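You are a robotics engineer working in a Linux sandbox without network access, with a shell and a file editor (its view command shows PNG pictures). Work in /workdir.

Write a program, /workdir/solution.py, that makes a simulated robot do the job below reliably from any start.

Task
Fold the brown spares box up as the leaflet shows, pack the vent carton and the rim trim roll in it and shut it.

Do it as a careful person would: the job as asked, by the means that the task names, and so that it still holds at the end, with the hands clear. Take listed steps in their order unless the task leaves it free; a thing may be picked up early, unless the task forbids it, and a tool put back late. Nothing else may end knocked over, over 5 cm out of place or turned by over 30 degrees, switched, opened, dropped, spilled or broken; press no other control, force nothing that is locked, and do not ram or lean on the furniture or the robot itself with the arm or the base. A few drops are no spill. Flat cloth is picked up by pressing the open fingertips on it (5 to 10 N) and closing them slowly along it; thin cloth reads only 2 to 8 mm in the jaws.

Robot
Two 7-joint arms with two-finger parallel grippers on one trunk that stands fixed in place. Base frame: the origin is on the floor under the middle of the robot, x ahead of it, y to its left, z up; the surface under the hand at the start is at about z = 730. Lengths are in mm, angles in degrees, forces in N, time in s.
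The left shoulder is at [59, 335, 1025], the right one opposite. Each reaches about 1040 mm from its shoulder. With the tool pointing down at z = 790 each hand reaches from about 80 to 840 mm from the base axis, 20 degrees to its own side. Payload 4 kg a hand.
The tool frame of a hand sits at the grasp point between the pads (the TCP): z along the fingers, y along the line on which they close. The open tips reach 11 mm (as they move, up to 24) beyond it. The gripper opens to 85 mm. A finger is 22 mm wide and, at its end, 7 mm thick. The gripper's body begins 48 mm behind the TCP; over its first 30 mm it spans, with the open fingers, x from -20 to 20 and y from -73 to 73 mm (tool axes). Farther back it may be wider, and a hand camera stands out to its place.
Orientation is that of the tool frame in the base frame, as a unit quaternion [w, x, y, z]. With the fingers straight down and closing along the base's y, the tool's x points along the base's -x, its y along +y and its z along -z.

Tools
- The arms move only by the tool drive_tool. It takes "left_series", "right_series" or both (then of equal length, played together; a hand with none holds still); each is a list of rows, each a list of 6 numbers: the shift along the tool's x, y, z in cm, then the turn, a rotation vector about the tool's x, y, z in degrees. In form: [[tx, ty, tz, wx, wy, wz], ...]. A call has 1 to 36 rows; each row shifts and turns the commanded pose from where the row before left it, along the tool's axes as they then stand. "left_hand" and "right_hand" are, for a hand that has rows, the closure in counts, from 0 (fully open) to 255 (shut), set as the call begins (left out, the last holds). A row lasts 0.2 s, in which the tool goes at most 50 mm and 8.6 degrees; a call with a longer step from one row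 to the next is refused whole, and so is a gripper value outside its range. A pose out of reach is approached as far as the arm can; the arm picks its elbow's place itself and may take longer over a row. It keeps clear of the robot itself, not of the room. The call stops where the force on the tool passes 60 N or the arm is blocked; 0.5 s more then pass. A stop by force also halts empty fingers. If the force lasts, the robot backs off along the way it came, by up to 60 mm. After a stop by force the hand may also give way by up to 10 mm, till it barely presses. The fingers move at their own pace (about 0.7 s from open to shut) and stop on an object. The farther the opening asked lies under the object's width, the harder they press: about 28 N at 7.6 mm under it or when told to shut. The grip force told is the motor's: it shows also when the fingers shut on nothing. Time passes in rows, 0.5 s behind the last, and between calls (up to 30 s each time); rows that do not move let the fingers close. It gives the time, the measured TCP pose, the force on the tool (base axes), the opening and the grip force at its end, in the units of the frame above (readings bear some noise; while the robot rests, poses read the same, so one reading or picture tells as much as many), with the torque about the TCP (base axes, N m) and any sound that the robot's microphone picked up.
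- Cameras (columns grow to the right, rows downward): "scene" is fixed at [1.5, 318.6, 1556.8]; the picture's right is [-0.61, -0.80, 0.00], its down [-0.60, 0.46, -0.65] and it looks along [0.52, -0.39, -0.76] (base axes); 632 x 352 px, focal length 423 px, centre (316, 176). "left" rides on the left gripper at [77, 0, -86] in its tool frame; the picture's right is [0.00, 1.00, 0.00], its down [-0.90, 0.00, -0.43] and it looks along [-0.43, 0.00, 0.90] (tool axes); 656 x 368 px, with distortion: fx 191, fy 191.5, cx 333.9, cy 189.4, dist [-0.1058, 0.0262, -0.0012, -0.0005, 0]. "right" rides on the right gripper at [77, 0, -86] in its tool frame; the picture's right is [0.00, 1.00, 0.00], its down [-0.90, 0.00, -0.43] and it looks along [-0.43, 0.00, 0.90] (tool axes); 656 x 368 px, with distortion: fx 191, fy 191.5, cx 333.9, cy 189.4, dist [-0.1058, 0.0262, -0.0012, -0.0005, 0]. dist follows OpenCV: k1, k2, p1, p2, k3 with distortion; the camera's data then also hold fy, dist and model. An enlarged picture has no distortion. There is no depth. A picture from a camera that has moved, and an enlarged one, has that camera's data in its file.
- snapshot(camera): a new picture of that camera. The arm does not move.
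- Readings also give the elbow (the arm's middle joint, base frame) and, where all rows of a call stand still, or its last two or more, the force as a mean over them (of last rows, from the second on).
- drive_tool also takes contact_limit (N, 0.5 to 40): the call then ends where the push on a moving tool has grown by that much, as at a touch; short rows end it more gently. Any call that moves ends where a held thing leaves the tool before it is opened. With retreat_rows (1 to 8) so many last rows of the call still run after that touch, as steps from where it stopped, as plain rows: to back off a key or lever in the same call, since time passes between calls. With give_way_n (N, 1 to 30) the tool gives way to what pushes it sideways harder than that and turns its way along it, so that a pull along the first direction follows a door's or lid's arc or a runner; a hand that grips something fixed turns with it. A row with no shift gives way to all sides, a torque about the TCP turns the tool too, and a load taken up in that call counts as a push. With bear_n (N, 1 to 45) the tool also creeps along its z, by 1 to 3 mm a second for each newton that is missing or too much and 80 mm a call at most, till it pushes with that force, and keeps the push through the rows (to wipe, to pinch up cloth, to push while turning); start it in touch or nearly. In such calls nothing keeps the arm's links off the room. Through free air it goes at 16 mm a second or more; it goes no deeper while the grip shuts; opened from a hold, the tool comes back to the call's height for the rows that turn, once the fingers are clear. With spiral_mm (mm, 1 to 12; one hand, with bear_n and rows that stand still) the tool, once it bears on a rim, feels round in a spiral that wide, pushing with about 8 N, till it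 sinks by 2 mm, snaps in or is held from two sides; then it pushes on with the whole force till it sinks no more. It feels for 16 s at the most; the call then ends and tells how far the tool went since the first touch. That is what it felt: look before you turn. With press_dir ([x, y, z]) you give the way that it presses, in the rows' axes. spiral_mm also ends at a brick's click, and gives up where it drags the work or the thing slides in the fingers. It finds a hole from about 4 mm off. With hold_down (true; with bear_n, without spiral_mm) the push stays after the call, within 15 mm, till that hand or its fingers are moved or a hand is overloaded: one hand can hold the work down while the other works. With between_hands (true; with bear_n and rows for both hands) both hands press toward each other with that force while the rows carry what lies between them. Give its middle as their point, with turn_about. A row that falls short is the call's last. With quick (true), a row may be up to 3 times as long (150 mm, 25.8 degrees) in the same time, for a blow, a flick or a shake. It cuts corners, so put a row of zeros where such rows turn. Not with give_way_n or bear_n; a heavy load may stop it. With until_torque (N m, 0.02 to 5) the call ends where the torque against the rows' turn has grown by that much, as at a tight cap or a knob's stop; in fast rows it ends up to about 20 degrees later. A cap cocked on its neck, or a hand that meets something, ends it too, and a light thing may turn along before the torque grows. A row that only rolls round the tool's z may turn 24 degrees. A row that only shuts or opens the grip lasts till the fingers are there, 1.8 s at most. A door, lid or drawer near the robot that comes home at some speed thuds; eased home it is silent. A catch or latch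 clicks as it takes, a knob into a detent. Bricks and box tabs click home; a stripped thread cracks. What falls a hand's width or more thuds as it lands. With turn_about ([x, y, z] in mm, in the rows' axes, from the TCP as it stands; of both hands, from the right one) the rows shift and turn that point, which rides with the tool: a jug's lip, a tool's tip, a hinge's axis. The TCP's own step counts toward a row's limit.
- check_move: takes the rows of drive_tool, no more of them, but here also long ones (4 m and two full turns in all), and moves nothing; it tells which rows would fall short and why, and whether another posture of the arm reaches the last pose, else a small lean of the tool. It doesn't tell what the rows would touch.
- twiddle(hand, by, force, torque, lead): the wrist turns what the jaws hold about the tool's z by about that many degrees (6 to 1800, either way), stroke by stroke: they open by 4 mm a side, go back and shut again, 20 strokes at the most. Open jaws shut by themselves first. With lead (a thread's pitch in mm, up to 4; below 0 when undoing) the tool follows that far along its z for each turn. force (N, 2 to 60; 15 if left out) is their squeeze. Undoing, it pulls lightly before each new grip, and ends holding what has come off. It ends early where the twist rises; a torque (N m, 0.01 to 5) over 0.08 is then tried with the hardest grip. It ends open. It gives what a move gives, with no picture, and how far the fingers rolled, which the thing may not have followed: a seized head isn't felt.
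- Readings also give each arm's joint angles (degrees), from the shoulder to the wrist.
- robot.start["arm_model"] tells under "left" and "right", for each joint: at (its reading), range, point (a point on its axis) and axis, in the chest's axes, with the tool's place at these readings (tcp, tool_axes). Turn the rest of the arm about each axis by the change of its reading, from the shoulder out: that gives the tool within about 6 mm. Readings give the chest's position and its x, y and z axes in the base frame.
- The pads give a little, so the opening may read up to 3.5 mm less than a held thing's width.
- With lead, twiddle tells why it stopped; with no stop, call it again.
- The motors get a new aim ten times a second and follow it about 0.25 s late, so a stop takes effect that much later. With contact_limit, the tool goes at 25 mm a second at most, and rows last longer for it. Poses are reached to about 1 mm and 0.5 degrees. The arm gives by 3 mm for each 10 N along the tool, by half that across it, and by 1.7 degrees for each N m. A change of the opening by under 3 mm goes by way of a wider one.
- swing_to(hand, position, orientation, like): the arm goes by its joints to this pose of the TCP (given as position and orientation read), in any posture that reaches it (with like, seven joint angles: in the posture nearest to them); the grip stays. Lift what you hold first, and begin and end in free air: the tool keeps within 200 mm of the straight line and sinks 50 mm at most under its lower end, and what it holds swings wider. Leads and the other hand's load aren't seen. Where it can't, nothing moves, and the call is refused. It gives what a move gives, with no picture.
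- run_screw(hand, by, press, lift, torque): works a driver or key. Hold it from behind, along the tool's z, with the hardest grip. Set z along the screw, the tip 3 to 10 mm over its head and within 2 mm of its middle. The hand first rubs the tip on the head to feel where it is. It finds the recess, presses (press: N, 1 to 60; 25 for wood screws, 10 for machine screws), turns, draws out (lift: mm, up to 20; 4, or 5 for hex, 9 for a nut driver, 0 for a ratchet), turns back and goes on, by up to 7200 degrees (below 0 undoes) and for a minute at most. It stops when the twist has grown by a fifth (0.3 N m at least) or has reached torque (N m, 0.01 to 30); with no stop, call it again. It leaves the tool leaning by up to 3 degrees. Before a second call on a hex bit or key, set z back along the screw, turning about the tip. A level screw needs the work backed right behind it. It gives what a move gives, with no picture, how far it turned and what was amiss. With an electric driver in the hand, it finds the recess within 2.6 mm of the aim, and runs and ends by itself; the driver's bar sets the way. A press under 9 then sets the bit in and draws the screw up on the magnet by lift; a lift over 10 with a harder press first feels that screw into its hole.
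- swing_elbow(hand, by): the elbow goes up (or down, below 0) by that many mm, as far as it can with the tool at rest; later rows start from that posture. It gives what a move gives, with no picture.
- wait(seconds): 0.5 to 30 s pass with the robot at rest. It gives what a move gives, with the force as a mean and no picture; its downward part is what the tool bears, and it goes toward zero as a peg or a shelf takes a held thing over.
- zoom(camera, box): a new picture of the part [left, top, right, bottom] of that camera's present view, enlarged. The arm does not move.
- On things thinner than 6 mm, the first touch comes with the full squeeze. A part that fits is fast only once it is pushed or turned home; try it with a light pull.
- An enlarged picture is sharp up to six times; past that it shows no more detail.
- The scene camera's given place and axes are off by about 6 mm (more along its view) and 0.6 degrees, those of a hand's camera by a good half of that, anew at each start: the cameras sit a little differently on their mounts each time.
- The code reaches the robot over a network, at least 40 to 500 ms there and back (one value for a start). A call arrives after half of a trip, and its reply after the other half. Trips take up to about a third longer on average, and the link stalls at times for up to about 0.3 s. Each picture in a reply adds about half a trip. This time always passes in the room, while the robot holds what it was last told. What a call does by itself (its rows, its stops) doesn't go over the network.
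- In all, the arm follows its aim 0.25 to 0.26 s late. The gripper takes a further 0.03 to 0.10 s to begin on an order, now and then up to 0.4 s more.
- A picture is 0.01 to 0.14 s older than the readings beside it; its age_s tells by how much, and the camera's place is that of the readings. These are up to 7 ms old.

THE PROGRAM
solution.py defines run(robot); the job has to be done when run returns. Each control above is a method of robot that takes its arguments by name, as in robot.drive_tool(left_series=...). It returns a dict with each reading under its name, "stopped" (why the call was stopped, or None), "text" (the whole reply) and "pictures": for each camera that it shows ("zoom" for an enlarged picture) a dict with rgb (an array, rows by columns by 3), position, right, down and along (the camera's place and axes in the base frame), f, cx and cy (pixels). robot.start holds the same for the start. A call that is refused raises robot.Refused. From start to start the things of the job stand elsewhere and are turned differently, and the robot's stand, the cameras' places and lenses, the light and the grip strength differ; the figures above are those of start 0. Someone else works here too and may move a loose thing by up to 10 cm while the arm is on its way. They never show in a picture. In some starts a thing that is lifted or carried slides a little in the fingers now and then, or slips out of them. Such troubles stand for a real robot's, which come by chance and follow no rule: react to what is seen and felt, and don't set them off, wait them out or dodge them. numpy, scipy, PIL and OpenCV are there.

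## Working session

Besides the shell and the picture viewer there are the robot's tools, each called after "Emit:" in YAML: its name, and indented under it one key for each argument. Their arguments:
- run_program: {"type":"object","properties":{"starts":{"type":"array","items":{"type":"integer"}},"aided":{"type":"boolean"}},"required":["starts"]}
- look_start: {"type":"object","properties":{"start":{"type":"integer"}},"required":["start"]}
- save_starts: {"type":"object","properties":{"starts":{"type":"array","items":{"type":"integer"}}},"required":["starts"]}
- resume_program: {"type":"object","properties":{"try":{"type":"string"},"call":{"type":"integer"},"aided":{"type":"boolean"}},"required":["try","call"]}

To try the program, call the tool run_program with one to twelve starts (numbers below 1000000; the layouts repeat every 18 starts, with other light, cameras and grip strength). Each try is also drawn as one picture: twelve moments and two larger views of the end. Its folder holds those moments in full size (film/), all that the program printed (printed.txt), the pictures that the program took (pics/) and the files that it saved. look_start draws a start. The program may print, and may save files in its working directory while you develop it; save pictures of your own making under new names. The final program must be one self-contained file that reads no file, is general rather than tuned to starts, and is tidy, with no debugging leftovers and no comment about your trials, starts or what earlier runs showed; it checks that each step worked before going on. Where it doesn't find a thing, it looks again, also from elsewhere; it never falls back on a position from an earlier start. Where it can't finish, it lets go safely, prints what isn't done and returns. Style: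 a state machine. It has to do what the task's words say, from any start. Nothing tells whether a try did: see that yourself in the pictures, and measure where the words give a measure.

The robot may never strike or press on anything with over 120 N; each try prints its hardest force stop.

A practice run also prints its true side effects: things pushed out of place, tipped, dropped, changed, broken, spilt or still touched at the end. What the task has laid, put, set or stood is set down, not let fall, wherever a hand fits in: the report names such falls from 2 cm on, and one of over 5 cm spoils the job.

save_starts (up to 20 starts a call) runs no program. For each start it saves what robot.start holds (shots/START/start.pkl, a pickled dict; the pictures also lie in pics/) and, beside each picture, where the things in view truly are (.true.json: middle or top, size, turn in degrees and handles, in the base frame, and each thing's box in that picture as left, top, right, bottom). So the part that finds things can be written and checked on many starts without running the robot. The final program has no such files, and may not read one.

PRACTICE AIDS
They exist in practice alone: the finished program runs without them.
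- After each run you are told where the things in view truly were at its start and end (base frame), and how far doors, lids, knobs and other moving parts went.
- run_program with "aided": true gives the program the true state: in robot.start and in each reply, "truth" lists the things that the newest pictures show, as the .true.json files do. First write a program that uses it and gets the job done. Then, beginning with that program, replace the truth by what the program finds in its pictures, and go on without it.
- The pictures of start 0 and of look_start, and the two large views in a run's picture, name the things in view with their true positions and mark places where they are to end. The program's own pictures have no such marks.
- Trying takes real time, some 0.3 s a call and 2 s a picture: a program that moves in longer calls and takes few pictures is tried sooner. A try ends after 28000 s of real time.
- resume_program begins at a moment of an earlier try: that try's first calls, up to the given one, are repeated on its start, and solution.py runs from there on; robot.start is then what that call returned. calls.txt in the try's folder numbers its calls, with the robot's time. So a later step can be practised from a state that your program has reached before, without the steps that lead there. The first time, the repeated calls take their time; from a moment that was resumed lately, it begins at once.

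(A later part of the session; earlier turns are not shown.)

Emit:
run_program:
  starts: [108,109,110,111,112,113,114,115,116,117,118,119]

```text
start 108: the program ran to its end; ended at 730 s after 375 calls; force stops 0; side effects: none; picture: runs/073_start108/film.png
truly, at the start (base frame, mm): brown spares box middle [526.0, -147.0, 731.0], turned -162.0 degrees; vent carton middle [483.0, 134.0, 744.0], turned -38.0 degrees; brown spares box inside top [527.0, -148.0, 733.0], turned -162.0 degrees; rim trim roll middle [363.0, 76.0, 740.0], turned 39.0 degrees; brown spares box back wall middle [558.0, -246.0, 731.0], turned to -0.0 degrees (shut 90.0, open 0.0); brown spares box right side middle [413.0, -183.0, 731.0], turned to 0.0 degrees (shut 90.0, open 0.0); brown spares box right back ear middle [445.0, -282.0, 731.0], turned to 0.0 degrees (shut 90.0, open 0.0); brown spares box front wall middle [494.0, -48.0, 731.0], turned to -0.0 degrees (shut 90.0, open 0.0); brown spares box left side middle [640.0, -110.0, 731.0], turned to 0.0 degrees (shut 90.0, open 0.0); brown spares box left back ear middle [671.0, -209.0, 731.0], turned to 0.0 degrees (shut 90.0, open 0.0); brown spares box lid middle [589.0, -340.0, 731.0], turned to 0.0 degrees (shut 90.0, open 0.0); brown spares box right front ear middle [380.0, -82.0, 731.0], turned to -0.0 degrees (shut 90.0, open 0.0); brown spares box wall top middle [486.0, -23.0, 731.0], turned to -0.0 degrees (shut 90.0, open 0.0); brown spares box right lid wing middle [486.0, -377.0, 731.0], turned to 0.0 degrees (shut 90.0, open 0.0); brown spares box inner wall middle [479.0, 1.0, 731.0], turned to 0.0 degrees (shut 90.0, open 0.0); brown spares box left front ear middle [607.0, -9.0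, 731.0], turned to -0.0 degrees (shut 90.0, open 0.0)
truly, at the end (base frame, mm): brown spares box inside top [487.0, -139.0, 733.0], turned -177.0 degrees; brown spares box wall top middle [483.0, -59.0, 776.0], turned to 94.6 degrees (shut 90.0, open 0.0); brown spares box front wall middle [483.0, -56.0, 754.0], turned to 89.4 degrees (shut 90.0, open 0.0); brown spares box inner wall middle [483.0, -63.0, 754.0], turned to 84.4 degrees (shut 90.0, open 0.0); brown spares box lid flap middle [483.0, -67.0, 754.0], turned to 85.4 degrees (shut 90.0, open 0.0); brown spares box back wall middle [491.0, -220.0, 754.0], turned to 87.3 degrees (shut 90.0, open 0.0); brown spares box lid middle [487.0, -145.0, 775.0], turned to 94.1 degrees (shut 90.0, open 0.0); brown spares box left side middle [583.0, -133.0, 754.0], turned to 89.8 degrees (shut 90.0, open 0.0); brown spares box right lid wing middle [397.0, -147.0, 757.0], turned to 97.5 degrees (shut 90.0, open 0.0); brown spares box right side middle [390.0, -143.0, 754.0], turned to 89.8 degrees (shut 90.0, open 0.0); spares box leaflet middle [836.0, -244.0, 863.0], turned -93.0 degrees
truly, parts that move: brown spares box back wall turns from 90 (shut) to 0 (open) degrees: -0 at the start, -2.3 to 90.6 on the way, 87.3 at the end; brown spares box right side turns from 90 (shut) to 0 (open) degrees: 0 at the start, 0 to 145.8 on the way, 89.8 at the end; brown spares box right back ear turns from 90 (shut) to 0 (open) degrees: 0 at the start, -27.2 to 170.3 on the way, 89.4 at the end; brown spares box front wall turns from 90 (shut) to 0 (open) degrees: -0 at the start, -0.1 to 89.9 on the way, 89.4 at the end; brown spares box left side turns from 90 (shut) to 0 (open) degrees: 0 at the start, 0 to 147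 on the way, 89.8 at the end; brown spares box left back ear turns from 90 (shut) to 0 (open) degrees: 0 at the start, -29.6 to 168 on the way, 89.4 at the end; brown spares box lid turns from 90 (shut) to 0 (open) degrees: 0 at the start, -1.2 to 94.1 on the way, 94.1 at the end; brown spares box right front ear turns from 90 (shut) to 0 (open) degrees: -0 at the start, -27.3 to 167.4 on the way, 89.6 at the end
fold the far side: the things are not where the work needs them
The box is packed and shut.

start 109: the program ran to its end; ended at 872 s after 398 calls; force stops 0; side effects: none; picture: runs/073_start109/film.png
truly, at the start (base frame, mm): brown spares box middle [492.0, -99.0, 731.0], turned -168.0 degrees; vent carton middle [487.0, 255.0, 744.0], turned -104.0 degrees; brown spares box inside top [493.0, -100.0, 733.0], turned -168.0 degrees; rim trim roll middle [557.0, 155.0, 740.0], turned 30.0 degrees; brown spares box right side middle [376.0, -123.0, 731.0], turned to 0.0 degrees (shut 90.0, open 0.0); brown spares box inner wall middle [460.0, 54.0, 731.0], turned to 0.0 degrees (shut 90.0, open 0.0); brown spares box front wall middle [470.0, 3.0, 731.0], turned to -0.0 degrees (shut 90.0, open 0.0); brown spares box right front ear middle [354.0, -19.0, 731.0], turned to -0.0 degrees (shut 90.0, open 0.0); brown spares box back wall middle [514.0, -201.0, 731.0], turned to -0.0 degrees (shut 90.0, open 0.0); brown spares box wall top middle [465.0, 29.0, 731.0], turned to -0.0 degrees (shut 90.0, open 0.0); brown spares box right back ear middle [397.0, -225.0, 731.0], turned to 0.0 degrees (shut 90.0, open 0.0); brown spares box left front ear middle [586.0, 31.0, 731.0], turned to -0.0 degrees (shut 90.0, open 0.0);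 brown spares box left side middle [609.0, -74.0, 731.0], turned to 0.0 degrees (shut 90.0, open 0.0); brown spares box left back ear middle [630.0, -175.0, 731.0], turned to 0.0 degrees (shut 90.0, open 0.0); brown spares box lid middle [534.0, -297.0, 731.0], turned to 0.0 degrees (shut 90.0, open 0.0); brown spares box right lid wing middle [428.0, -323.0, 731.0], turned to 0.0 degrees (shut 90.0, open 0.0)
truly, at the end (base frame, mm): brown spares box inside top [488.0, -101.0, 733.0], turned -178.0 degrees; brown spares box wall top middle [486.0, -21.0, 776.0], turned to 93.6 degrees (shut 90.0, open 0.0); brown spares box front wall middle [486.0, -18.0, 754.0], turned to 89.4 degrees (shut 90.0, open 0.0); brown spares box inner wall middle [486.0, -25.0, 754.0], turned to 85.5 degrees (shut 90.0, open 0.0); brown spares box lid flap middle [486.0, -29.0, 755.0], turned to 85.6 degrees (shut 90.0, open 0.0); brown spares box back wall middle [491.0, -182.0, 754.0], turned to 87.3 degrees (shut 90.0, open 0.0); brown spares box lid middle [489.0, -106.0, 775.0], turned to 93.9 degrees (shut 90.0, open 0.0); brown spares box left side middle [585.0, -96.0, 754.0], turned to 89.6 degrees (shut 90.0, open 0.0); brown spares box right lid wing middle [399.0, -107.0, 758.0], turned to 97.4 degrees (shut 90.0, open 0.0); brown spares box right side middle [392.0, -103.0, 754.0], turned to 89.6 degrees (shut 90.0, open 0.0); spares box leaflet middle [849.0, -109.0, 863.0], turned -96.0 degrees
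truly, parts that move: brown spares box right side turns from 90 (shut) to 0 (open) degrees: 0 at the start, 0 to 145.1 on the way, 89.6 at the end; brown spares box inner wall turns from 90 (shut) to 0 (open) degrees: 0 at the start, 0 to 109.7 on the way, 85.5 at the end; brown spares box front wall turns from 90 (shut) to 0 (open) degrees: -0 at the start, -0.1 to 91.4 on the way, 89.4 at the end; brown spares box right front ear turns from 90 (shut) to 0 (open) degrees: -0 at the start, -25.5 to 167.3 on the way, 89.6 at the end; brown spares box back wall turns from 90 (shut) to 0 (open) degrees: -0 at the start, -2.1 to 90.6 on the way, 87.3 at the end; brown spares box wall top turns from 90 (shut) to 0 (open) degrees: -0 at the start, -0 to 98.3 on the way, 93.6 at the end; brown spares box right back ear turns from 90 (shut) to 0 (open) degrees: 0 at the start, -25.5 to 168.6 on the way, 89.4 at the end; brown spares box left front ear turns from 90 (shut) to 0 (open) degrees: -0 at the start, -27.9 to 168.8 on the way, 89.6 at the end
fold the far side: the things are not where the work needs them
roll the front wall: the front wall slipped from under the finger
The box is packed and shut.

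start 110: the program ran to its end; ended at 865 s after 430 calls; force stops 0; side effects: none; picture: runs/073_start110/film.png
truly, at the start (base frame, mm): brown spares box middle [332.0, -251.0, 731.0], turned -172.0 degrees; vent carton middle [423.0, 69.0, 744.0], turned -100.0 degrees; brown spares box inside top [333.0, -252.0, 733.0], turned -172.0 degrees; rim trim roll middle [508.0, -40.0, 740.0], turned 122.0 degrees; brown spares box left front ear middle [435.0, -128.0, 731.0], turned to -0.0 degrees (shut 90.0, open 0.0); brown spares box inner wall middle [310.0, -97.0, 731.0], turned to 0.0 degrees (shut 90.0, open 0.0); brown spares box wall top middle [314.0, -122.0, 731.0], turned to -0.0 degrees (shut 90.0, open 0.0); brown spares box left lid wing middle [470.0, -439.0, 731.0], turned to 0.0 degrees (shut 90.0, open 0.0); brown spares box front wall middle [317.0, -148.0, 731.0], turned to -0.0 degrees (shut 90.0, open 0.0); brown spares box left back ear middle [465.0, -336.0, 731.0], turned to 0.0 degrees (shut 90.0, open 0.0); brown spares box left side middle [450.0, -234.0, 731.0], turned to 0.0 degrees (shut 90.0, open 0.0); brown spares box lid middle [361.0, -452.0, 731.0], turned to 0.0 degrees (shut 90.0, open 0.0); spares box leaflet middle [730.0, -229.0, 863.0], turned -92.0 degrees; brown spares box lid flap middle [375.0, -546.0, 731.0], turned to 0.0 degrees (shut 90.0, open 0.0); brown spares box back wall middle [347.0, -354.0, 731.0], turned to -0.0 degrees (shut 90.0, open 0.0); brown spares box right front ear middle [199.0, -162.0, 731.0], turned to -0.0 degrees (shut 90.0, open 0.0)
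truly, at the end (base frame, mm): brown spares box inside top [428.0, -190.0, 733.0], turned -178.0 degrees; brown spares box wall top middle [426.0, -110.0, 776.0], turned to 93.3 degrees (shut 90.0, open 0.0); brown spares box front wall middle [425.0, -107.0, 754.0], turned to 89.4 degrees (shut 90.0, open 0.0); brown spares box inner wall middle [426.0, -114.0, 754.0], turned to 85.8 degrees (shut 90.0, open 0.0); brown spares box lid flap middle [426.0, -119.0, 755.0], turned to 85.7 degrees (shut 90.0, open 0.0); brown spares box back wall middle [431.0, -271.0, 754.0], turned to 87.3 degrees (shut 90.0, open 0.0); brown spares box lid middle [429.0, -196.0, 775.0], turned to 93.9 degrees (shut 90.0, open 0.0); brown spares box left side middle [525.0, -185.0, 754.0], turned to 89.9 degrees (shut 90.0, open 0.0); brown spares box right lid wing middle [339.0, -196.0, 758.0], turned to 98.1 degrees (shut 90.0, open 0.0); brown spares box right side middle [332.0, -192.0, 754.0], turned to 89.9 degrees (shut 90.0, open 0.0); spares box leaflet middle [730.0, -229.0, 863.0], turned -92.0 degrees
truly, parts that move: brown spares box left front ear turns from 90 (shut) to 0 (open) degrees: -0 at the start, -27.9 to 168.8 on the way, 89.6 at the end; brown spares box inner wall turns from 90 (shut) to 0 (open) degrees: 0 at the start, 0 to 108.9 on the way, 85.8 at the end; brown spares box wall top turns from 90 (shut) to 0 (open) degrees: -0 at the start, -0 to 98.4 on the way, 93.3 at the end; brown spares box left lid wing turns from 90 (shut) to 0 (open) degrees: 0 at the start, 0 to 171 on the way, 97.1 at the end; brown spares box front wall turns from 90 (shut) to 0 (open) degrees: -0 at the start, -0.1 to 91.3 on the way, 89.4 at the end; brown spares box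 left back ear turns from 90 (shut) to 0 (open) degrees: 0 at the start, -27.9 to 169.4 on the way, 89.4 at the end; brown spares box left side turns from 90 (shut) to 0 (open) degrees: 0 at the start, 0 to 146.5 on the way, 89.9 at the end; brown spares box lid turns from 90 (shut) to 0 (open) degrees: 0 at the start, -0.6 to 93.9 on the way, 93.9 at the end
fold the far side: the things are not where the work needs them
The box is packed and shut.

start 111: the program ran to its end; ended at 703 s after 396 calls; force stops 0; side effects: none; picture: runs/073_start111/film.png
truly, at the start (base frame, mm): brown spares box middle [407.0, -40.0, 731.0], turned 164.0 degrees; vent carton middle [268.0, 222.0, 744.0], turned -85.0 degrees; brown spares box inside top [406.0, -41.0, 733.0], turned 164.0 degrees; rim trim roll middle [452.0, 286.0, 740.0], turned -134.0 degrees; spares box leaflet middle [709.0, -102.0, 863.0], turned -99.0 degrees; brown spares box left back ear middle [492.0, -172.0, 731.0], turned to 0.0 degrees (shut 90.0, open 0.0); brown spares box left side middle [521.0, -73.0, 731.0], turned to 0.0 degrees (shut 90.0, open 0.0); brown spares box left lid wing middle [455.0, -268.0, 731.0], turned to 0.0 degrees (shut 90.0, open 0.0); brown spares box back wall middle [378.0, -140.0, 731.0], turned to -0.0 degrees (shut 90.0, open 0.0); brown spares box left front ear middle [551.0, 30.0, 731.0], turned to -0.0 degrees (shut 90.0, open 0.0); brown spares box lid middle [351.0, -235.0, 731.0], turned to 0.0 degrees (shut 90.0, open 0.0); brown spares box front wall middle [436.0, 61.0, 731.0], turned to -0.0 degrees (shut 90.0, open 0.0); brown spares box wall top middle [443.0, 86.0, 731.0], turned to -0.0 degrees (shut 90.0, open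 0.0); brown spares box right back ear middle [264.0, -106.0, 731.0], turned to 0.0 degrees (shut 90.0, open 0.0); brown spares box lid flap middle [324.0, -326.0, 731.0], turned to 0.0 degrees (shut 90.0, open 0.0); brown spares box inner wall middle [450.0, 110.0, 731.0], turned to 0.0 degrees (shut 90.0, open 0.0)
truly, at the end (base frame, mm): brown spares box inside top [397.0, 49.0, 733.0], turned -180.0 degrees; brown spares box wall top middle [396.0, 129.0, 776.0], turned to 93.5 degrees (shut 90.0, open 0.0); brown spares box front wall middle [396.0, 132.0, 754.0], turned to 89.4 degrees (shut 90.0, open 0.0); brown spares box lid flap middle [396.0, 121.0, 755.0], turned to 85.7 degrees (shut 90.0, open 0.0); brown spares box inner wall middle [396.0, 125.0, 754.0], turned to 85.6 degrees (shut 90.0, open 0.0); brown spares box back wall middle [397.0, -32.0, 754.0], turned to 87.3 degrees (shut 90.0, open 0.0); brown spares box lid middle [397.0, 43.0, 775.0], turned to 93.9 degrees (shut 90.0, open 0.0); brown spares box left side middle [493.0, 51.0, 754.0], turned to 89.6 degrees (shut 90.0, open 0.0); brown spares box right lid wing middle [307.0, 46.0, 758.0], turned to 96.4 degrees (shut 90.0, open 0.0); brown spares box right side middle [300.0, 50.0, 754.0], turned to 89.6 degrees (shut 90.0, open 0.0); spares box leaflet middle [709.0, -102.0, 863.0], turned -99.0 degrees
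truly, parts that move: brown spares box left back ear turns from 90 (shut) to 0 (open) degrees: 0 at the start, -27.9 to 168.4 on the way, 89.4 at the end; brown spares box left side turns from 90 (shut) to 0 (open) degrees: 0 at the start, 0 to 146.5 on the way, 89.6 at the end; brown spares box left lid wing turns from 90 (shut) to 0 (open) degrees: 0 at the start, 0 to 172 on the way, 96.4 at the end; brown spares box back wall turns from 90 (shut) to 0 (open) degrees: -0 at the start, -2.1 to 90.6 on the way, 87.3 at the end; brown spares box left front ear turns from 90 (shut) to 0 (open) degrees: -0 at the start, -27.9 to 167.6 on the way, 89.6 at the end; brown spares box lid turns from 90 (shut) to 0 (open) degrees: 0 at the start, -1 to 93.9 on the way, 93.9 at the end; brown spares box front wall turns from 90 (shut) to 0 (open) degrees: -0 at the start, -0.1 to 91.3 on the way, 89.4 at the end; brown spares box wall top turns from 90 (shut) to 0 (open) degrees: -0 at the start, -0 to 97.7 on the way, 93.5 at the end
fold the far side: the things are not where the work needs them
The box is packed and shut.

start 112: the program ran to its end; ended at 724 s after 374 calls; force stops 0; side effects: none; picture: runs/073_start112/film.png
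truly, at the start (base frame, mm): brown spares box middle [466.0, -7.0, 731.0], turned 174.0 degrees; vent carton middle [385.0, 251.0, 744.0], turned 99.0 degrees; brown spares box inside top [466.0, -9.0, 733.0], turned 174.0 degrees; rim trim roll middle [594.0, 234.0, 740.0], turned 11.0 degrees; brown spares box left back ear middle [574.0, -123.0, 731.0], turned to 0.0 degrees (shut 90.0, open 0.0); brown spares box back wall middle [456.0, -111.0, 731.0], turned to -0.0 degrees (shut 90.0, open 0.0); brown spares box left lid wing middle [554.0, -224.0, 731.0], turned to 0.0 degrees (shut 90.0, open 0.0); brown spares box left side middle [585.0, -19.0, 731.0], turned to 0.0 degrees (shut 90.0, open 0.0); brown spares box lid middle [446.0, -210.0, 731.0], turned to 0.0 degrees (shut 90.0, open 0.0); spares box leaflet middle [777.0, -168.0, 863.0], turned -94.0 degrees; brown spares box inner wall middle [482.0, 147.0, 731.0], turned to 0.0 degrees (shut 90.0, open 0.0); brown spares box wall top middle [479.0, 122.0, 731.0], turned to -0.0 degrees (shut 90.0, open 0.0); brown spares box right back ear middle [337.0, -98.0, 731.0], turned to 0.0 degrees (shut 90.0, open 0.0); brown spares box lid flap middle [436.0, -304.0, 731.0], turned to 0.0 degrees (shut 90.0, open 0.0); brown spares box left front ear middle [595.0, 87.0, 731.0], turned to -0.0 degrees (shut 90.0, open 0.0); brown spares box right lid wing middle [337.0, -201.0, 731.0], turned to 0.0 degrees (shut 90.0, open 0.0)
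truly, at the end (base frame, mm): brown spares box inside top [455.0, -13.0, 733.0], turned -178.0 degrees; brown spares box wall top middle [452.0, 67.0, 776.0], turned to 93.2 degrees (shut 90.0, open 0.0); brown spares box front wall middle [452.0, 70.0, 754.0], turned to 89.4 degrees (shut 90.0, open 0.0); brown spares box lid flap middle [453.0, 59.0, 756.0], turned to 85.9 degrees (shut 90.0, open 0.0); brown spares box inner wall middle [452.0, 63.0, 754.0], turned to 85.9 degrees (shut 90.0, open 0.0); brown spares box back wall middle [457.0, -94.0, 754.0], turned to 87.3 degrees (shut 90.0, open 0.0); brown spares box lid middle [455.0, -19.0, 775.0], turned to 93.7 degrees (shut 90.0, open 0.0); brown spares box left side middle [551.0, -9.0, 754.0], turned to 89.6 degrees (shut 90.0, open 0.0); brown spares box right lid wing middle [365.0, -19.0, 758.0], turned to 96.5 degrees (shut 90.0, open 0.0); brown spares box right side middle [358.0, -14.0, 754.0], turned to 89.6 degrees (shut 90.0, open 0.0); spares box leaflet middle [777.0, -168.0, 863.0], turned -94.0 degrees
truly, parts that move: brown spares box left back ear turns from 90 (shut) to 0 (open) degrees: 0 at the start, -27.9 to 170.6 on the way, 89.4 at the end; brown spares box back wall turns from 90 (shut) to 0 (open) degrees: -0 at the start, -2.1 to 90.6 on the way, 87.3 at the end; brown spares box left lid wing turns from 90 (shut) to 0 (open) degrees: 0 at the start, 0 to 172 on the way, 96.7 at the end; brown spares box left side turns from 90 (shut) to 0 (open) degrees: 0 at the start, 0 to 146.5 on the way, 89.6 at the end; brown spares box lid turns from 90 (shut) to 0 (open) degrees: 0 at the start, -1.1 to 93.7 on the way, 93.7 at the end; brown spares box inner wall turns from 90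 (shut) to 0 (open) degrees: 0 at the start, 0 to 110.1 on the way, 85.9 at the end; brown spares box wall top turns from 90 (shut) to 0 (open) degrees: -0 at the start, -0 to 98 on the way, 93.2 at the end; brown spares box right back ear turns from 90 (shut) to 0 (open) degrees: 0 at the start, -24.7 to 165.4 on the way, 89.4 at the end
fold the far side: the things are not where the work needs them
The box is packed and shut.

start 113: the program ran to its end; ended at 850 s after 479 calls; force stops 0; side effects: none; picture: runs/073_start113/film.png
truly, at the start (base frame, mm): brown spares box middle [422.0, -215.0, 731.0], turned -165.0 degrees; vent carton middle [407.0, 72.0, 744.0], turned 81.0 degrees; brown spares box inside top [422.0, -216.0, 733.0], turned -165.0 degrees; rim trim roll middle [270.0, 51.0, 740.0], turned 158.0 degrees; brown spares box lid middle [473.0, -412.0, 731.0], turned to 0.0 degrees (shut 90.0, open 0.0); brown spares box back wall middle [448.0, -316.0, 731.0], turned to -0.0 degrees (shut 90.0, open 0.0); brown spares box left lid wing middle [579.0, -387.0, 731.0], turned to 0.0 degrees (shut 90.0, open 0.0); brown spares box left back ear middle [563.0, -285.0, 731.0], turned to 0.0 degrees (shut 90.0, open 0.0); brown spares box right lid wing middle [368.0, -442.0, 731.0], turned to 0.0 degrees (shut 90.0, open 0.0); brown spares box lid flap middle [496.0, -503.0, 731.0], turned to 0.0 degrees (shut 90.0, open 0.0); brown spares box right back ear middle [333.0, -345.0, 731.0], turned to 0.0 degrees (shut 90.0, open 0.0); brown spares box left side middle [537.0, -185.0, 731.0], turned to 0.0 degrees (shut 90.0, open 0.0); brown spares box right side middle [306.0, -245.0, 731.0], turned to 0.0 degrees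 (shut 90.0, open 0.0); brown spares box inner wall middle [383.0, -64.0, 731.0], turned to 0.0 degrees (shut 90.0, open 0.0); brown spares box left front ear middle [510.0, -82.0, 731.0], turned to -0.0 degrees (shut 90.0, open 0.0); brown spares box wall top middle [389.0, -89.0, 731.0], turned to -0.0 degrees (shut 90.0, open 0.0)
truly, at the end (base frame, mm): brown spares box inside top [377.0, 67.0, 733.0], turned -179.0 degrees; brown spares box wall top middle [375.0, 147.0, 776.0], turned to 93.6 degrees (shut 90.0, open 0.0); brown spares box front wall middle [375.0, 150.0, 754.0], turned to 89.4 degrees (shut 90.0, open 0.0); brown spares box lid flap middle [375.0, 139.0, 756.0], turned to 85.9 degrees (shut 90.0, open 0.0); brown spares box inner wall middle [375.0, 143.0, 754.0], turned to 85.4 degrees (shut 90.0, open 0.0); brown spares box back wall middle [379.0, -14.0, 754.0], turned to 87.3 degrees (shut 90.0, open 0.0); brown spares box lid middle [377.0, 61.0, 775.0], turned to 93.7 degrees (shut 90.0, open 0.0); brown spares box left side middle [473.0, 70.0, 754.0], turned to 89.7 degrees (shut 90.0, open 0.0); brown spares box right lid wing middle [287.0, 62.0, 758.0], turned to 96.7 degrees (shut 90.0, open 0.0); brown spares box right side middle [280.0, 66.0, 754.0], turned to 89.7 degrees (shut 90.0, open 0.0); spares box leaflet middle [687.0, -128.0, 863.0], turned -83.0 degrees
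truly, parts that move: brown spares box lid turns from 90 (shut) to 0 (open) degrees: 0 at the start, -0.7 to 93.7 on the way, 93.7 at the end; brown spares box back wall turns from 90 (shut) to 0 (open) degrees: -0 at the start, -2 to 90.6 on the way, 87.3 at the end; brown spares box left lid wing turns from 90 (shut) to 0 (open) degrees: 0 at the start, 0 to 171.7 on the way, 96 at the end; brown spares box left back ear turns from 90 (shut) to 0 (open) degrees: 0 at the start, -27.9 to 168.6 on the way, 89.4 at the end; brown spares box right lid wing turns from 90 (shut) to 0 (open) degrees: 0 at the start, 0 to 172 on the way, 96.7 at the end; brown spares box lid flap turns from 90 (shut) to 0 (open) degrees: 0 at the start, 0 to 109.2 on the way, 85.9 at the end; brown spares box right back ear turns from 90 (shut) to 0 (open) degrees: 0 at the start, -31 to 167.3 on the way, 89.4 at the end; brown spares box left side turns from 90 (shut) to 0 (open) degrees: 0 at the start, 0 to 146.4 on the way, 89.7 at the end
fold the far side: the things are not where the work needs them
The box is packed and shut.

start 114: the program ran to its end; ended at 873 s after 417 calls; force stops 0; side effects: none; picture: runs/073_start114/film.png
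truly, at the start (base frame, mm): brown spares box middle [477.0, -307.0, 731.0], turned 35.0 degrees; vent carton middle [401.0, 122.0, 744.0], turned 129.0 degrees; brown spares box inside top [476.0, -306.0, 733.0], turned 35.0 degrees; rim trim roll middle [531.0, 2.0, 740.0], turned 153.0 degrees; brown spares box right lid wing middle [449.0, -75.0, 731.0], turned to 0.0 degrees (shut 90.0, open 0.0); brown spares box left front ear middle [440.0, -463.0, 731.0], turned to -0.0 degrees (shut 90.0, open 0.0); brown spares box left side middle [379.0, -375.0, 731.0], turned to 0.0 degrees (shut 90.0, open 0.0); brown spares box front wall middle [536.0, -393.0, 731.0], turned to -0.0 degrees (shut 90.0, open 0.0); brown spares box wall top middle [551.0, -414.0, 731.0], turned to -0.0 degrees (shut 90.0, open 0.0); brown spares box inner wall middle [566.0, -435.0, 731.0], turned to 0.0 degrees (shut 90.0, open 0.0); brown spares box lid flap middle [307.0, -62.0, 731.0], turned to 0.0 degrees (shut 90.0, open 0.0); brown spares box right back ear middle [515.0, -154.0, 731.0], turned to 0.0 degrees (shut 90.0, open 0.0); brown spares box lid middle [361.0, -140.0, 731.0], turned to -0.0 degrees (shut 90.0, open 0.0); brown spares box left back ear middle [320.0, -290.0, 731.0], turned to 0.0 degrees (shut 90.0, open 0.0); brown spares box back wall middle [417.0, -221.0, 731.0], turned to -0.0 degrees (shut 90.0, open 0.0); brown spares box right front ear middle [636.0, -327.0, 731.0], turned to -0.0 degrees (shut 90.0, open 0.0)
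truly, at the end (base frame, mm): brown spares box inside top [435.0, -127.0, 733.0], turned 0.0 degrees; brown spares box wall top middle [434.0, -208.0, 776.0], turned to 93.7 degrees (shut 90.0, open 0.0); brown spares box front wall middle [434.0, -211.0, 754.0], turned to 89.4 degrees (shut 90.0, open 0.0); brown spares box inner wall middle [434.0, -204.0, 754.0], turned to 85.4 degrees (shut 90.0, open 0.0); brown spares box lid flap middle [434.0, -199.0, 754.0], turned to 85.4 degrees (shut 90.0, open 0.0); brown spares box lid middle [435.0, -122.0, 774.0], turned to 94.2 degrees (shut 90.0, open 0.0); brown spares box back wall middle [435.0, -47.0, 754.0], turned to 87.3 degrees (shut 90.0, open 0.0); brown spares box right side middle [531.0, -130.0, 754.0], turned to 89.7 degrees (shut 90.0, open 0.0); brown spares box left lid wing middle [345.0, -124.0, 757.0], turned to 95.8 degrees (shut 90.0, open 0.0); brown spares box left side middle [338.0, -128.0, 754.0], turned to 89.7 degrees (shut 90.0, open 0.0); spares box leaflet middle [771.0, -170.0, 863.0], turned -82.0 degrees
truly, parts that move: brown spares box right lid wing turns from 90 (shut) to 0 (open) degrees: 0 at the start, 0 to 172 on the way, 97.1 at the end; brown spares box left front ear turns from 90 (shut) to 0 (open) degrees: -0 at the start, -27.7 to 168.9 on the way, 89.6 at the end; brown spares box left side turns from 90 (shut) to 0 (open) degrees: 0 at the start, 0 to 145.9 on the way, 89.7 at the end; brown spares box front wall turns from 90 (shut) to 0 (open) degrees: -0 at the start, -0.1 to 91.5 on the way, 89.4 at the end; brown spares box wall top turns from 90 (shut) to 0 (open) degrees: -0 at the start, -0 to 98 on the way, 93.7 at the end; brown spares box inner wall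 turns from 90 (shut) to 0 (open) degrees: 0 at the start, 0 to 109 on the way, 85.4 at the end; brown spares box lid flap turns from 90 (shut) to 0 (open) degrees: 0 at the start, 0 to 110 on the way, 85.4 at the end; brown spares box right back ear turns from 90 (shut) to 0 (open) degrees: 0 at the start, -26.9 to 166.5 on the way, 89.4 at the end
fold the far side: the things are not where the work needs them
The box is packed and shut.

start 115: the program ran to its end; ended at 684 s after 372 calls; force stops 0; side effects: none; picture: runs/073_start115/film.png
truly, at the start (base frame, mm): brown spares box middle [531.0, -73.0, 731.0], turned -168.0 degrees; vent carton middle [512.0, 183.0, 744.0], turned 72.0 degrees; brown spares box inside top [531.0, -75.0, 733.0], turned -168.0 degrees; rim trim roll middle [609.0, 172.0, 740.0], turned -107.0 degrees; brown spares box back wall middle [552.0, -175.0, 731.0], turned to -0.0 degrees (shut 90.0, open 0.0); brown spares box right back ear middle [436.0, -199.0, 731.0], turned to 0.0 degrees (shut 90.0, open 0.0); brown spares box right side middle [414.0, -97.0, 731.0], turned to 0.0 degrees (shut 90.0, open 0.0); brown spares box left back ear middle [669.0, -151.0, 731.0], turned to 0.0 degrees (shut 90.0, open 0.0); brown spares box lid middle [572.0, -272.0, 731.0], turned to 0.0 degrees (shut 90.0, open 0.0); brown spares box left side middle [648.0, -49.0, 731.0], turned to 0.0 degrees (shut 90.0, open 0.0); brown spares box front wall middle [510.0, 29.0, 731.0], turned to -0.0 degrees (shut 90.0, open 0.0); brown spares box right lid wing middle [466.0, -297.0, 731.0], turned to 0.0 degrees (shut 90.0, open 0.0); brown spares box wall top middle [505.0, 54.0, 731.0], turned to -0.0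 degrees (shut 90.0, open 0.0); brown spares box left lid wing middle [680.0, -253.0, 731.0], turned to 0.0 degrees (shut 90.0, open 0.0); brown spares box right front ear middle [393.0, 7.0, 731.0], turned to -0.0 degrees (shut 90.0, open 0.0); spares box leaflet middle [808.0, -180.0, 863.0], turned -84.0 degrees
truly, at the end (base frame, mm): brown spares box inside top [478.0, -94.0, 733.0], turned -179.0 degrees; brown spares box wall top middle [476.0, -14.0, 776.0], turned to 93.7 degrees (shut 90.0, open 0.0); brown spares box front wall middle [476.0, -10.0, 754.0], turned to 89.4 degrees (shut 90.0, open 0.0); brown spares box lid flap middle [476.0, -22.0, 756.0], turned to 85.8 degrees (shut 90.0, open 0.0); brown spares box inner wall middle [476.0, -17.0, 754.0], turned to 85.4 degrees (shut 90.0, open 0.0); brown spares box back wall middle [480.0, -175.0, 754.0], turned to 87.3 degrees (shut 90.0, open 0.0); brown spares box lid middle [478.0, -99.0, 775.0], turned to 93.7 degrees (shut 90.0, open 0.0); brown spares box left side middle [575.0, -90.0, 754.0], turned to 89.8 degrees (shut 90.0, open 0.0); brown spares box right lid wing middle [388.0, -99.0, 758.0], turned to 95.6 degrees (shut 90.0, open 0.0); brown spares box right side middle [381.0, -94.0, 754.0], turned to 89.7 degrees (shut 90.0, open 0.0); spares box leaflet middle [808.0, -180.0, 863.0], turned -84.0 degrees
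truly, parts that move: brown spares box back wall turns from 90 (shut) to 0 (open) degrees: -0 at the start, -2 to 90.6 on the way, 87.3 at the end; brown spares box right back ear turns from 90 (shut) to 0 (open) degrees: 0 at the start, -26.7 to 168.6 on the way, 89.4 at the end; brown spares box right side turns from 90 (shut) to 0 (open) degrees: 0 at the start, 0 to 145.6 on the way, 89.7 at the end; brown spares box left back ear turns from 90 (shut) to 0 (open) degrees: 0 at the start, -27.9 to 167.5 on the way, 89.4 at the end; brown spares box lid turns from 90 (shut) to 0 (open) degrees: 0 at the start, -0.8 to 93.7 on the way, 93.7 at the end; brown spares box left side turns from 90 (shut) to 0 (open) degrees: 0 at the start, 0 to 146.5 on the way, 89.8 at the end; brown spares box front wall turns from 90 (shut) to 0 (open) degrees: -0 at the start, -0.1 to 91.2 on the way, 89.4 at the end; brown spares box right lid wing turns from 90 (shut) to 0 (open) degrees: 0 at the start, 0 to 170.3 on the way, 95.6 at the end
fold the far side: the things are not where the work needs them
The box is packed and shut.

start 116: the program ran to its end; ended at 696 s after 375 calls; force stops 0; side effects: none; picture: runs/073_start116/film.png
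truly, at the start (base frame, mm): brown spares box middle [406.0, -139.0, 731.0], turned -164.0 degrees; vent carton middle [295.0, 118.0, 744.0], turned -123.0 degrees; brown spares box inside top [406.0, -140.0, 733.0], turned -164.0 degrees; rim trim roll middle [556.0, 107.0, 740.0], turned 48.0 degrees; brown spares box left lid wing middle [568.0, -306.0, 731.0], turned to 0.0 degrees (shut 90.0, open 0.0); spares box leaflet middle [720.0, -200.0, 863.0], turned -87.0 degrees; brown spares box left back ear middle [549.0, -205.0, 731.0], turned to 0.0 degrees (shut 90.0, open 0.0); brown spares box lid middle [462.0, -334.0, 731.0], turned to 0.0 degrees (shut 90.0, open 0.0); brown spares box back wall middle [435.0, -239.0, 731.0], turned to -0.0 degrees (shut 90.0, open 0.0); brown spares box lid flap middle [489.0, -425.0, 731.0], turned to 0.0 degrees (shut 90.0, open 0.0); brown spares box left side middle [520.0, -105.0, 731.0], turned to 0.0 degrees (shut 90.0, open 0.0); brown spares box right lid wing middle [358.0, -367.0, 731.0], turned to 0.0 degrees (shut 90.0, open 0.0); brown spares box left front ear middle [490.0, -3.0, 731.0], turned to -0.0 degrees (shut 90.0, open 0.0); brown spares box right back ear middle [320.0, -271.0, 731.0], turned to 0.0 degrees (shut 90.0, open 0.0); brown spares box inner wall middle [362.0, 11.0, 731.0], turned to 0.0 degrees (shut 90.0, open 0.0); brown spares box wall top middle [369.0, -14.0, 731.0], turned to -0.0 degrees (shut 90.0, open 0.0)
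truly, at the end (base frame, mm): brown spares box inside top [424.0, -190.0, 733.0], turned -178.0 degrees; brown spares box wall top middle [421.0, -110.0, 776.0], turned to 93.7 degrees (shut 90.0, open 0.0); brown spares box front wall middle [421.0, -107.0, 754.0], turned to 89.4 degrees (shut 90.0, open 0.0); brown spares box lid flap middle [421.0, -119.0, 755.0], turned to 85.8 degrees (shut 90.0, open 0.0); brown spares box inner wall middle [421.0, -114.0, 754.0], turned to 85.4 degrees (shut 90.0, open 0.0); brown spares box back wall middle [426.0, -271.0, 754.0], turned to 87.3 degrees (shut 90.0, open 0.0); brown spares box lid middle [424.0, -196.0, 775.0], turned to 93.7 degrees (shut 90.0, open 0.0); brown spares box left side middle [520.0, -186.0, 754.0], turned to 89.8 degrees (shut 90.0, open 0.0); brown spares box right lid wing middle [334.0, -196.0, 758.0], turned to 96.8 degrees (shut 90.0, open 0.0); brown spares box right side middle [327.0, -192.0, 754.0], turned to 89.8 degrees (shut 90.0, open 0.0); spares box leaflet middle [720.0, -200.0, 863.0], turned -87.0 degrees
truly, parts that move: brown spares box left lid wing turns from 90 (shut) to 0 (open) degrees: 0 at the start, 0 to 172 on the way, 96.9 at the end; brown spares box left back ear turns from 90 (shut) to 0 (open) degrees: 0 at the start, -27.9 to 167.7 on the way, 89.4 at the end; brown spares box lid turns from 90 (shut) to 0 (open) degrees: 0 at the start, -1.2 to 93.7 on the way, 93.7 at the end; brown spares box back wall turns from 90 (shut) to 0 (open) degrees: -0 at the start, -2.5 to 90.6 on the way, 87.3 at the end; brown spares box lid flap turns from 90 (shut) to 0 (open) degrees: 0 at the start, 0 to 109.2 on the way, 85.8 at the end; brown spares box left side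 turns from 90 (shut) to 0 (open) degrees: 0 at the start, 0 to 146.6 on the way, 89.8 at the end; brown spares box right lid wing turns from 90 (shut) to 0 (open) degrees: 0 at the start, 0 to 172 on the way, 96.8 at the end; brown spares box left front ear turns from 90 (shut) to 0 (open) degrees: -0 at the start, -27.9 to 168.3 on the way, 89.6 at the end
fold the far side: the things are not where the work needs them
The box is packed and shut.

start 117: the program ran to its end; ended at 740 s after 410 calls; force stops 0; side effects: none; picture: runs/073_start117/film.png
truly, at the start (base frame, mm): brown spares box middle [417.0, -218.0, 731.0], turned 0.0 degrees; vent carton middle [295.0, 208.0, 744.0], turned -58.0 degrees; brown spares box inside top [417.0, -216.0, 733.0], turned 0.0 degrees; rim trim roll middle [468.0, 262.0, 740.0], turned 7.0 degrees; brown spares box right side middle [536.0, -217.0, 731.0], turned to 0.0 degrees (shut 90.0, open 0.0); brown spares box right front ear middle [536.0, -324.0, 731.0], turned to -0.0 degrees (shut 90.0, open 0.0); brown spares box right back ear middle [535.0, -114.0, 731.0], turned to 0.0 degrees (shut 90.0, open 0.0); brown spares box front wall middle [417.0, -322.0, 731.0], turned to -0.0 degrees (shut 90.0, open 0.0); brown spares box back wall middle [416.0, -114.0, 731.0], turned to -0.0 degrees (shut 90.0, open 0.0); brown spares box wall top middle [418.0, -348.0, 731.0], turned to -0.0 degrees (shut 90.0, open 0.0); brown spares box inner wall middle [418.0, -374.0, 731.0], turned to 0.0 degrees (shut 90.0, open 0.0); brown spares box left side middle [298.0, -219.0, 731.0], turned to 0.0 degrees (shut 90.0, open 0.0); brown spares box lid flap middle [415.0, 80.0, 731.0], turned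 to 0.0 degrees (shut 90.0, open 0.0); brown spares box right lid wing middle [525.0, -11.0, 731.0], turned to 0.0 degrees (shut 90.0, open 0.0); brown spares box lid middle [416.0, -15.0, 731.0], turned to 0.0 degrees (shut 90.0, open 0.0); brown spares box left front ear middle [298.0, -325.0, 731.0], turned to -0.0 degrees (shut 90.0, open 0.0)
truly, at the end (base frame, mm): brown spares box inside top [400.0, -127.0, 733.0], turned 0.0 degrees; brown spares box wall top middle [400.0, -208.0, 776.0], turned to 91.9 degrees (shut 90.0, open 0.0); brown spares box front wall middle [400.0, -211.0, 754.0], turned to 89.4 degrees (shut 90.0, open 0.0); brown spares box inner wall middle [400.0, -204.0, 754.0], turned to 87.2 degrees (shut 90.0, open 0.0); brown spares box lid flap middle [400.0, -199.0, 755.0], turned to 85.7 degrees (shut 90.0, open 0.0); brown spares box back wall middle [399.0, -46.0, 754.0], turned to 87.3 degrees (shut 90.0, open 0.0); brown spares box lid middle [400.0, -122.0, 775.0], turned to 93.9 degrees (shut 90.0, open 0.0); brown spares box right side middle [496.0, -129.0, 754.0], turned to 89.6 degrees (shut 90.0, open 0.0); brown spares box left lid wing middle [309.0, -125.0, 758.0], turned to 96.3 degrees (shut 90.0, open 0.0); brown spares box left side middle [303.0, -129.0, 754.0], turned to 89.6 degrees (shut 90.0, open 0.0); spares box leaflet middle [750.0, -55.0, 863.0], turned -96.0 degrees
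truly, parts that move: brown spares box right side turns from 90 (shut) to 0 (open) degrees: 0 at the start, 0 to 146.7 on the way, 89.6 at the end; brown spares box right front ear turns from 90 (shut) to 0 (open) degrees: -0 at the start, -28.4 to 170.1 on the way, 89.6 at the end; brown spares box right back ear turns from 90 (shut) to 0 (open) degrees: 0 at the start, -28.4 to 167.6 on the way, 89.4 at the end; brown spares box front wall turns from 90 (shut) to 0 (open) degrees: -0 at the start, -0.1 to 91.4 on the way, 89.4 at the end; brown spares box back wall turns from 90 (shut) to 0 (open) degrees: -0 at the start, -2.2 to 90.6 on the way, 87.3 at the end; brown spares box wall top turns from 90 (shut) to 0 (open) degrees: -0 at the start, -0 to 97.4 on the way, 91.9 at the end; brown spares box inner wall turns from 90 (shut) to 0 (open) degrees: 0 at the start, 0 to 109.1 on the way, 87.2 at the end; brown spares box left side turns from 90 (shut) to 0 (open) degrees: 0 at the start, 0 to 146.4 on the way, 89.6 at the end
fold the far side: the things are not where the work needs them
shut the lid: the box is hard to reach
The box is packed and shut.

start 118: the program ran to its end; ended at 694 s after 397 calls; force stops 0; side effects: none; picture: runs/073_start118/film.png
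truly, at the start (base frame, mm): brown spares box middle [561.0, -154.0, 731.0], turned 170.0 degrees; vent carton middle [424.0, 91.0, 744.0], turned -164.0 degrees; brown spares box inside top [560.0, -156.0, 733.0], turned 170.0 degrees; rim trim roll middle [709.0, 74.0, 740.0], turned -76.0 degrees; brown spares box inner wall middle [588.0, -1.0, 731.0], turned to 0.0 degrees (shut 90.0, open 0.0); brown spares box wall top middle [583.0, -26.0, 731.0], turned to -0.0 degrees (shut 90.0, open 0.0); brown spares box right front ear middle [462.0, -28.0, 731.0], turned to -0.0 degrees (shut 90.0, open 0.0); brown spares box front wall middle [579.0, -51.0, 731.0], turned to -0.0 degrees (shut 90.0, open 0.0); brown spares box back wall middle [542.0, -257.0, 731.0], turned to -0.0 degrees (shut 90.0, open 0.0); brown spares box right back ear middle [425.0, -235.0, 731.0], turned to 0.0 degrees (shut 90.0, open 0.0); brown spares box right side middle [443.0, -133.0, 731.0], turned to 0.0 degrees (shut 90.0, open 0.0); brown spares box lid middle [525.0, -354.0, 731.0], turned to 0.0 degrees (shut 90.0, open 0.0); brown spares box right lid wing middle [417.0, -338.0, 731.0], turned to 0.0 degrees (shut 90.0, open 0.0); brown spares box left front ear middle [696.0, -70.0, 731.0], turned to -0.0 degrees (shut 90.0, open 0.0); brown spares box left back ear middle [660.0, -277.0, 731.0], turned to 0.0 degrees (shut 90.0, open 0.0); brown spares box left side middle [678.0, -175.0, 731.0], turned to 0.0 degrees (shut 90.0, open 0.0)
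truly, at the end (base frame, mm): brown spares box inside top [476.0, -163.0, 733.0], turned 179.0 degrees; brown spares box wall top middle [478.0, -83.0, 776.0], turned to 93.7 degrees (shut 90.0, open 0.0); brown spares box front wall middle [478.0, -79.0, 754.0], turned to 89.4 degrees (shut 90.0, open 0.0); brown spares box inner wall middle [478.0, -87.0, 754.0], turned to 85.4 degrees (shut 90.0, open 0.0); brown spares box lid flap middle [478.0, -91.0, 755.0], turned to 85.6 degrees (shut 90.0, open 0.0); brown spares box back wall middle [475.0, -244.0, 754.0], turned to 87.3 degrees (shut 90.0, open 0.0); brown spares box lid middle [476.0, -168.0, 775.0], turned to 94.0 degrees (shut 90.0, open 0.0); brown spares box left side middle [573.0, -163.0, 754.0], turned to 89.6 degrees (shut 90.0, open 0.0); brown spares box right lid wing middle [386.0, -164.0, 757.0], turned to 95.8 degrees (shut 90.0, open 0.0); brown spares box right side middle [380.0, -160.0, 754.0], turned to 89.6 degrees (shut 90.0, open 0.0); spares box leaflet middle [839.0, -221.0, 863.0], turned -86.0 degrees
truly, parts that move: brown spares box inner wall turns from 90 (shut) to 0 (open) degrees: 0 at the start, 0 to 109 on the way, 85.4 at the end; brown spares box wall top turns from 90 (shut) to 0 (open) degrees: -0 at the start, -0 to 98.3 on the way, 93.7 at the end; brown spares box right front ear turns from 90 (shut) to 0 (open) degrees: -0 at the start, -27.7 to 168.2 on the way, 89.6 at the end; brown spares box front wall turns from 90 (shut) to 0 (open) degrees: -0 at the start, -0.1 to 91.3 on the way, 89.4 at the end; brown spares box back wall turns from 90 (shut) to 0 (open) degrees: -0 at the start, -1.8 to 90.6 on the way, 87.3 at the end; brown spares box right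 back ear turns from 90 (shut) to 0 (open) degrees: 0 at the start, -27.6 to 168.7 on the way, 89.4 at the end; brown spares box right side turns from 90 (shut) to 0 (open) degrees: 0 at the start, 0 to 145.9 on the way, 89.6 at the end; brown spares box lid turns from 90 (shut) to 0 (open) degrees: 0 at the start, -0.7 to 94 on the way, 94 at the end
fold the far side: the things are not where the work needs them
The box is packed and shut.

start 119: the program ran to its end; ended at 749 s after 436 calls; force stops 0; side effects: none; picture: runs/073_start119/film.png
truly, at the start (base frame, mm): brown spares box middle [594.0, -95.0, 731.0], turned 157.0 degrees; vent carton middle [453.0, 147.0, 744.0], turned -36.0 degrees; brown spares box inside top [593.0, -96.0, 733.0], turned 157.0 degrees; rim trim roll middle [727.0, 183.0, 740.0], turned -45.0 degrees; brown spares box right back ear middle [444.0, -144.0, 731.0], turned to 0.0 degrees (shut 90.0, open 0.0); brown spares box right lid wing middle [413.0, -243.0, 731.0], turned to 0.0 degrees (shut 90.0, open 0.0); brown spares box back wall middle [553.0, -191.0, 731.0], turned to -0.0 degrees (shut 90.0, open 0.0); brown spares box right side middle [484.0, -49.0, 731.0], turned to 0.0 degrees (shut 90.0, open 0.0); brown spares box right front ear middle [525.0, 50.0, 731.0], turned to -0.0 degrees (shut 90.0, open 0.0); brown spares box lid middle [515.0, -282.0, 731.0], turned to 0.0 degrees (shut 90.0, open 0.0); brown spares box inner wall middle [654.0, 49.0, 731.0], turned to 0.0 degrees (shut 90.0, open 0.0); brown spares box lid flap middle [478.0, -369.0, 731.0], turned to 0.0 degrees (shut 90.0, open 0.0); brown spares box wall top middle [644.0, 25.0, 731.0], turned to -0.0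 degrees (shut 90.0, open 0.0); brown spares box front wall middle [634.0, 1.0, 731.0], turned to -0.0 degrees (shut 90.0, open 0.0); brown spares box left lid wing middle [615.0, -327.0, 731.0], turned to 0.0 degrees (shut 90.0, open 0.0); brown spares box left back ear middle [663.0, -236.0, 731.0], turned to 0.0 degrees (shut 90.0, open 0.0)
truly, at the end (base frame, mm): brown spares box inside top [529.0, -116.0, 733.0], turned 179.0 degrees; brown spares box wall top middle [530.0, -36.0, 776.0], turned to 93.8 degrees (shut 90.0, open 0.0); brown spares box front wall middle [530.0, -32.0, 754.0], turned to 89.4 degrees (shut 90.0, open 0.0); brown spares box inner wall middle [530.0, -40.0, 754.0], turned to 85.3 degrees (shut 90.0, open 0.0); brown spares box lid flap middle [530.0, -44.0, 755.0], turned to 85.7 degrees (shut 90.0, open 0.0); brown spares box back wall middle [528.0, -197.0, 754.0], turned to 87.3 degrees (shut 90.0, open 0.0); brown spares box lid middle [529.0, -121.0, 775.0], turned to 93.9 degrees (shut 90.0, open 0.0); brown spares box left side middle [626.0, -116.0, 754.0], turned to 89.7 degrees (shut 90.0, open 0.0); brown spares box right lid wing middle [438.0, -117.0, 758.0], turned to 94.8 degrees (shut 90.0, open 0.0); brown spares box right side middle [432.0, -113.0, 754.0], turned to 89.7 degrees (shut 90.0, open 0.0); spares box leaflet middle [892.0, -158.0, 863.0], turned -95.0 degrees
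truly, parts that move: brown spares box right back ear turns from 90 (shut) to 0 (open) degrees: 0 at the start, -27.9 to 166.5 on the way, 89.4 at the end; brown spares box right lid wing turns from 90 (shut) to 0 (open) degrees: 0 at the start, 0 to 169.9 on the way, 94.8 at the end; brown spares box back wall turns from 90 (shut) to 0 (open) degrees: -0 at the start, -1.9 to 90.6 on the way, 87.3 at the end; brown spares box right side turns from 90 (shut) to 0 (open) degrees: 0 at the start, 0 to 146.4 on the way, 89.7 at the end; brown spares box right front ear turns from 90 (shut) to 0 (open) degrees: -0 at the start, -27.9 to 166.8 on the way, 89.6 at the end; brown spares box lid turns from 90 (shut) to 0 (open) degrees: 0 at the start, -0.9 to 93.9 on the way, 93.9 at the end; brown spares box inner wall turns from 90 (shut) to 0 (open) degrees: 0 at the start, 0 to 109.1 on the way, 85.3 at the end; brown spares box lid flap turns from 90 (shut) to 0 (open) degrees: 0 at the start, 0 to 109.6 on the way, 85.7 at the end
fold the far side: the things are not where the work needs them
pack the vent carton: stopped in row 14 (left hand): the held thing left the tool; the commanded pose is now the measured one
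The box is packed and shut.
```

```bash
cd /workdir; cp solution.py dev/final_073.py; ls runs/073_start119/film; cat runs/073_start119/printed.txt; python3 - <<'EOF'
from PIL import Image
import glob
for f in sorted(glob.glob('/workdir/runs/073_start119/film/*'))[-3:]: print(f,Image.open(f).size)
print(Image.open('/workdir/runs/073_start119/film.png').size)
EOF
```

```text
00_0s.png
01_35s.png
02_57s.png
03_96s.png
04_122s.png
05_173s.png
06_232s.png
07_292s.png
08_363s.png
09_502s.png
10_626s.png
11_749s.png
fold the far side: the things are not where the work needs them
pack the vent carton: stopped in row 14 (left hand): the held thing left the tool; the commanded pose is now the measured one
The box is packed and shut.
/workdir/runs/073_start119/film/09_502s.png (640, 400)
/workdir/runs/073_start119/film/10_626s.png (640, 400)
/workdir/runs/073_start119/film/11_749s.png (640, 400)
(1280, 1000)
```

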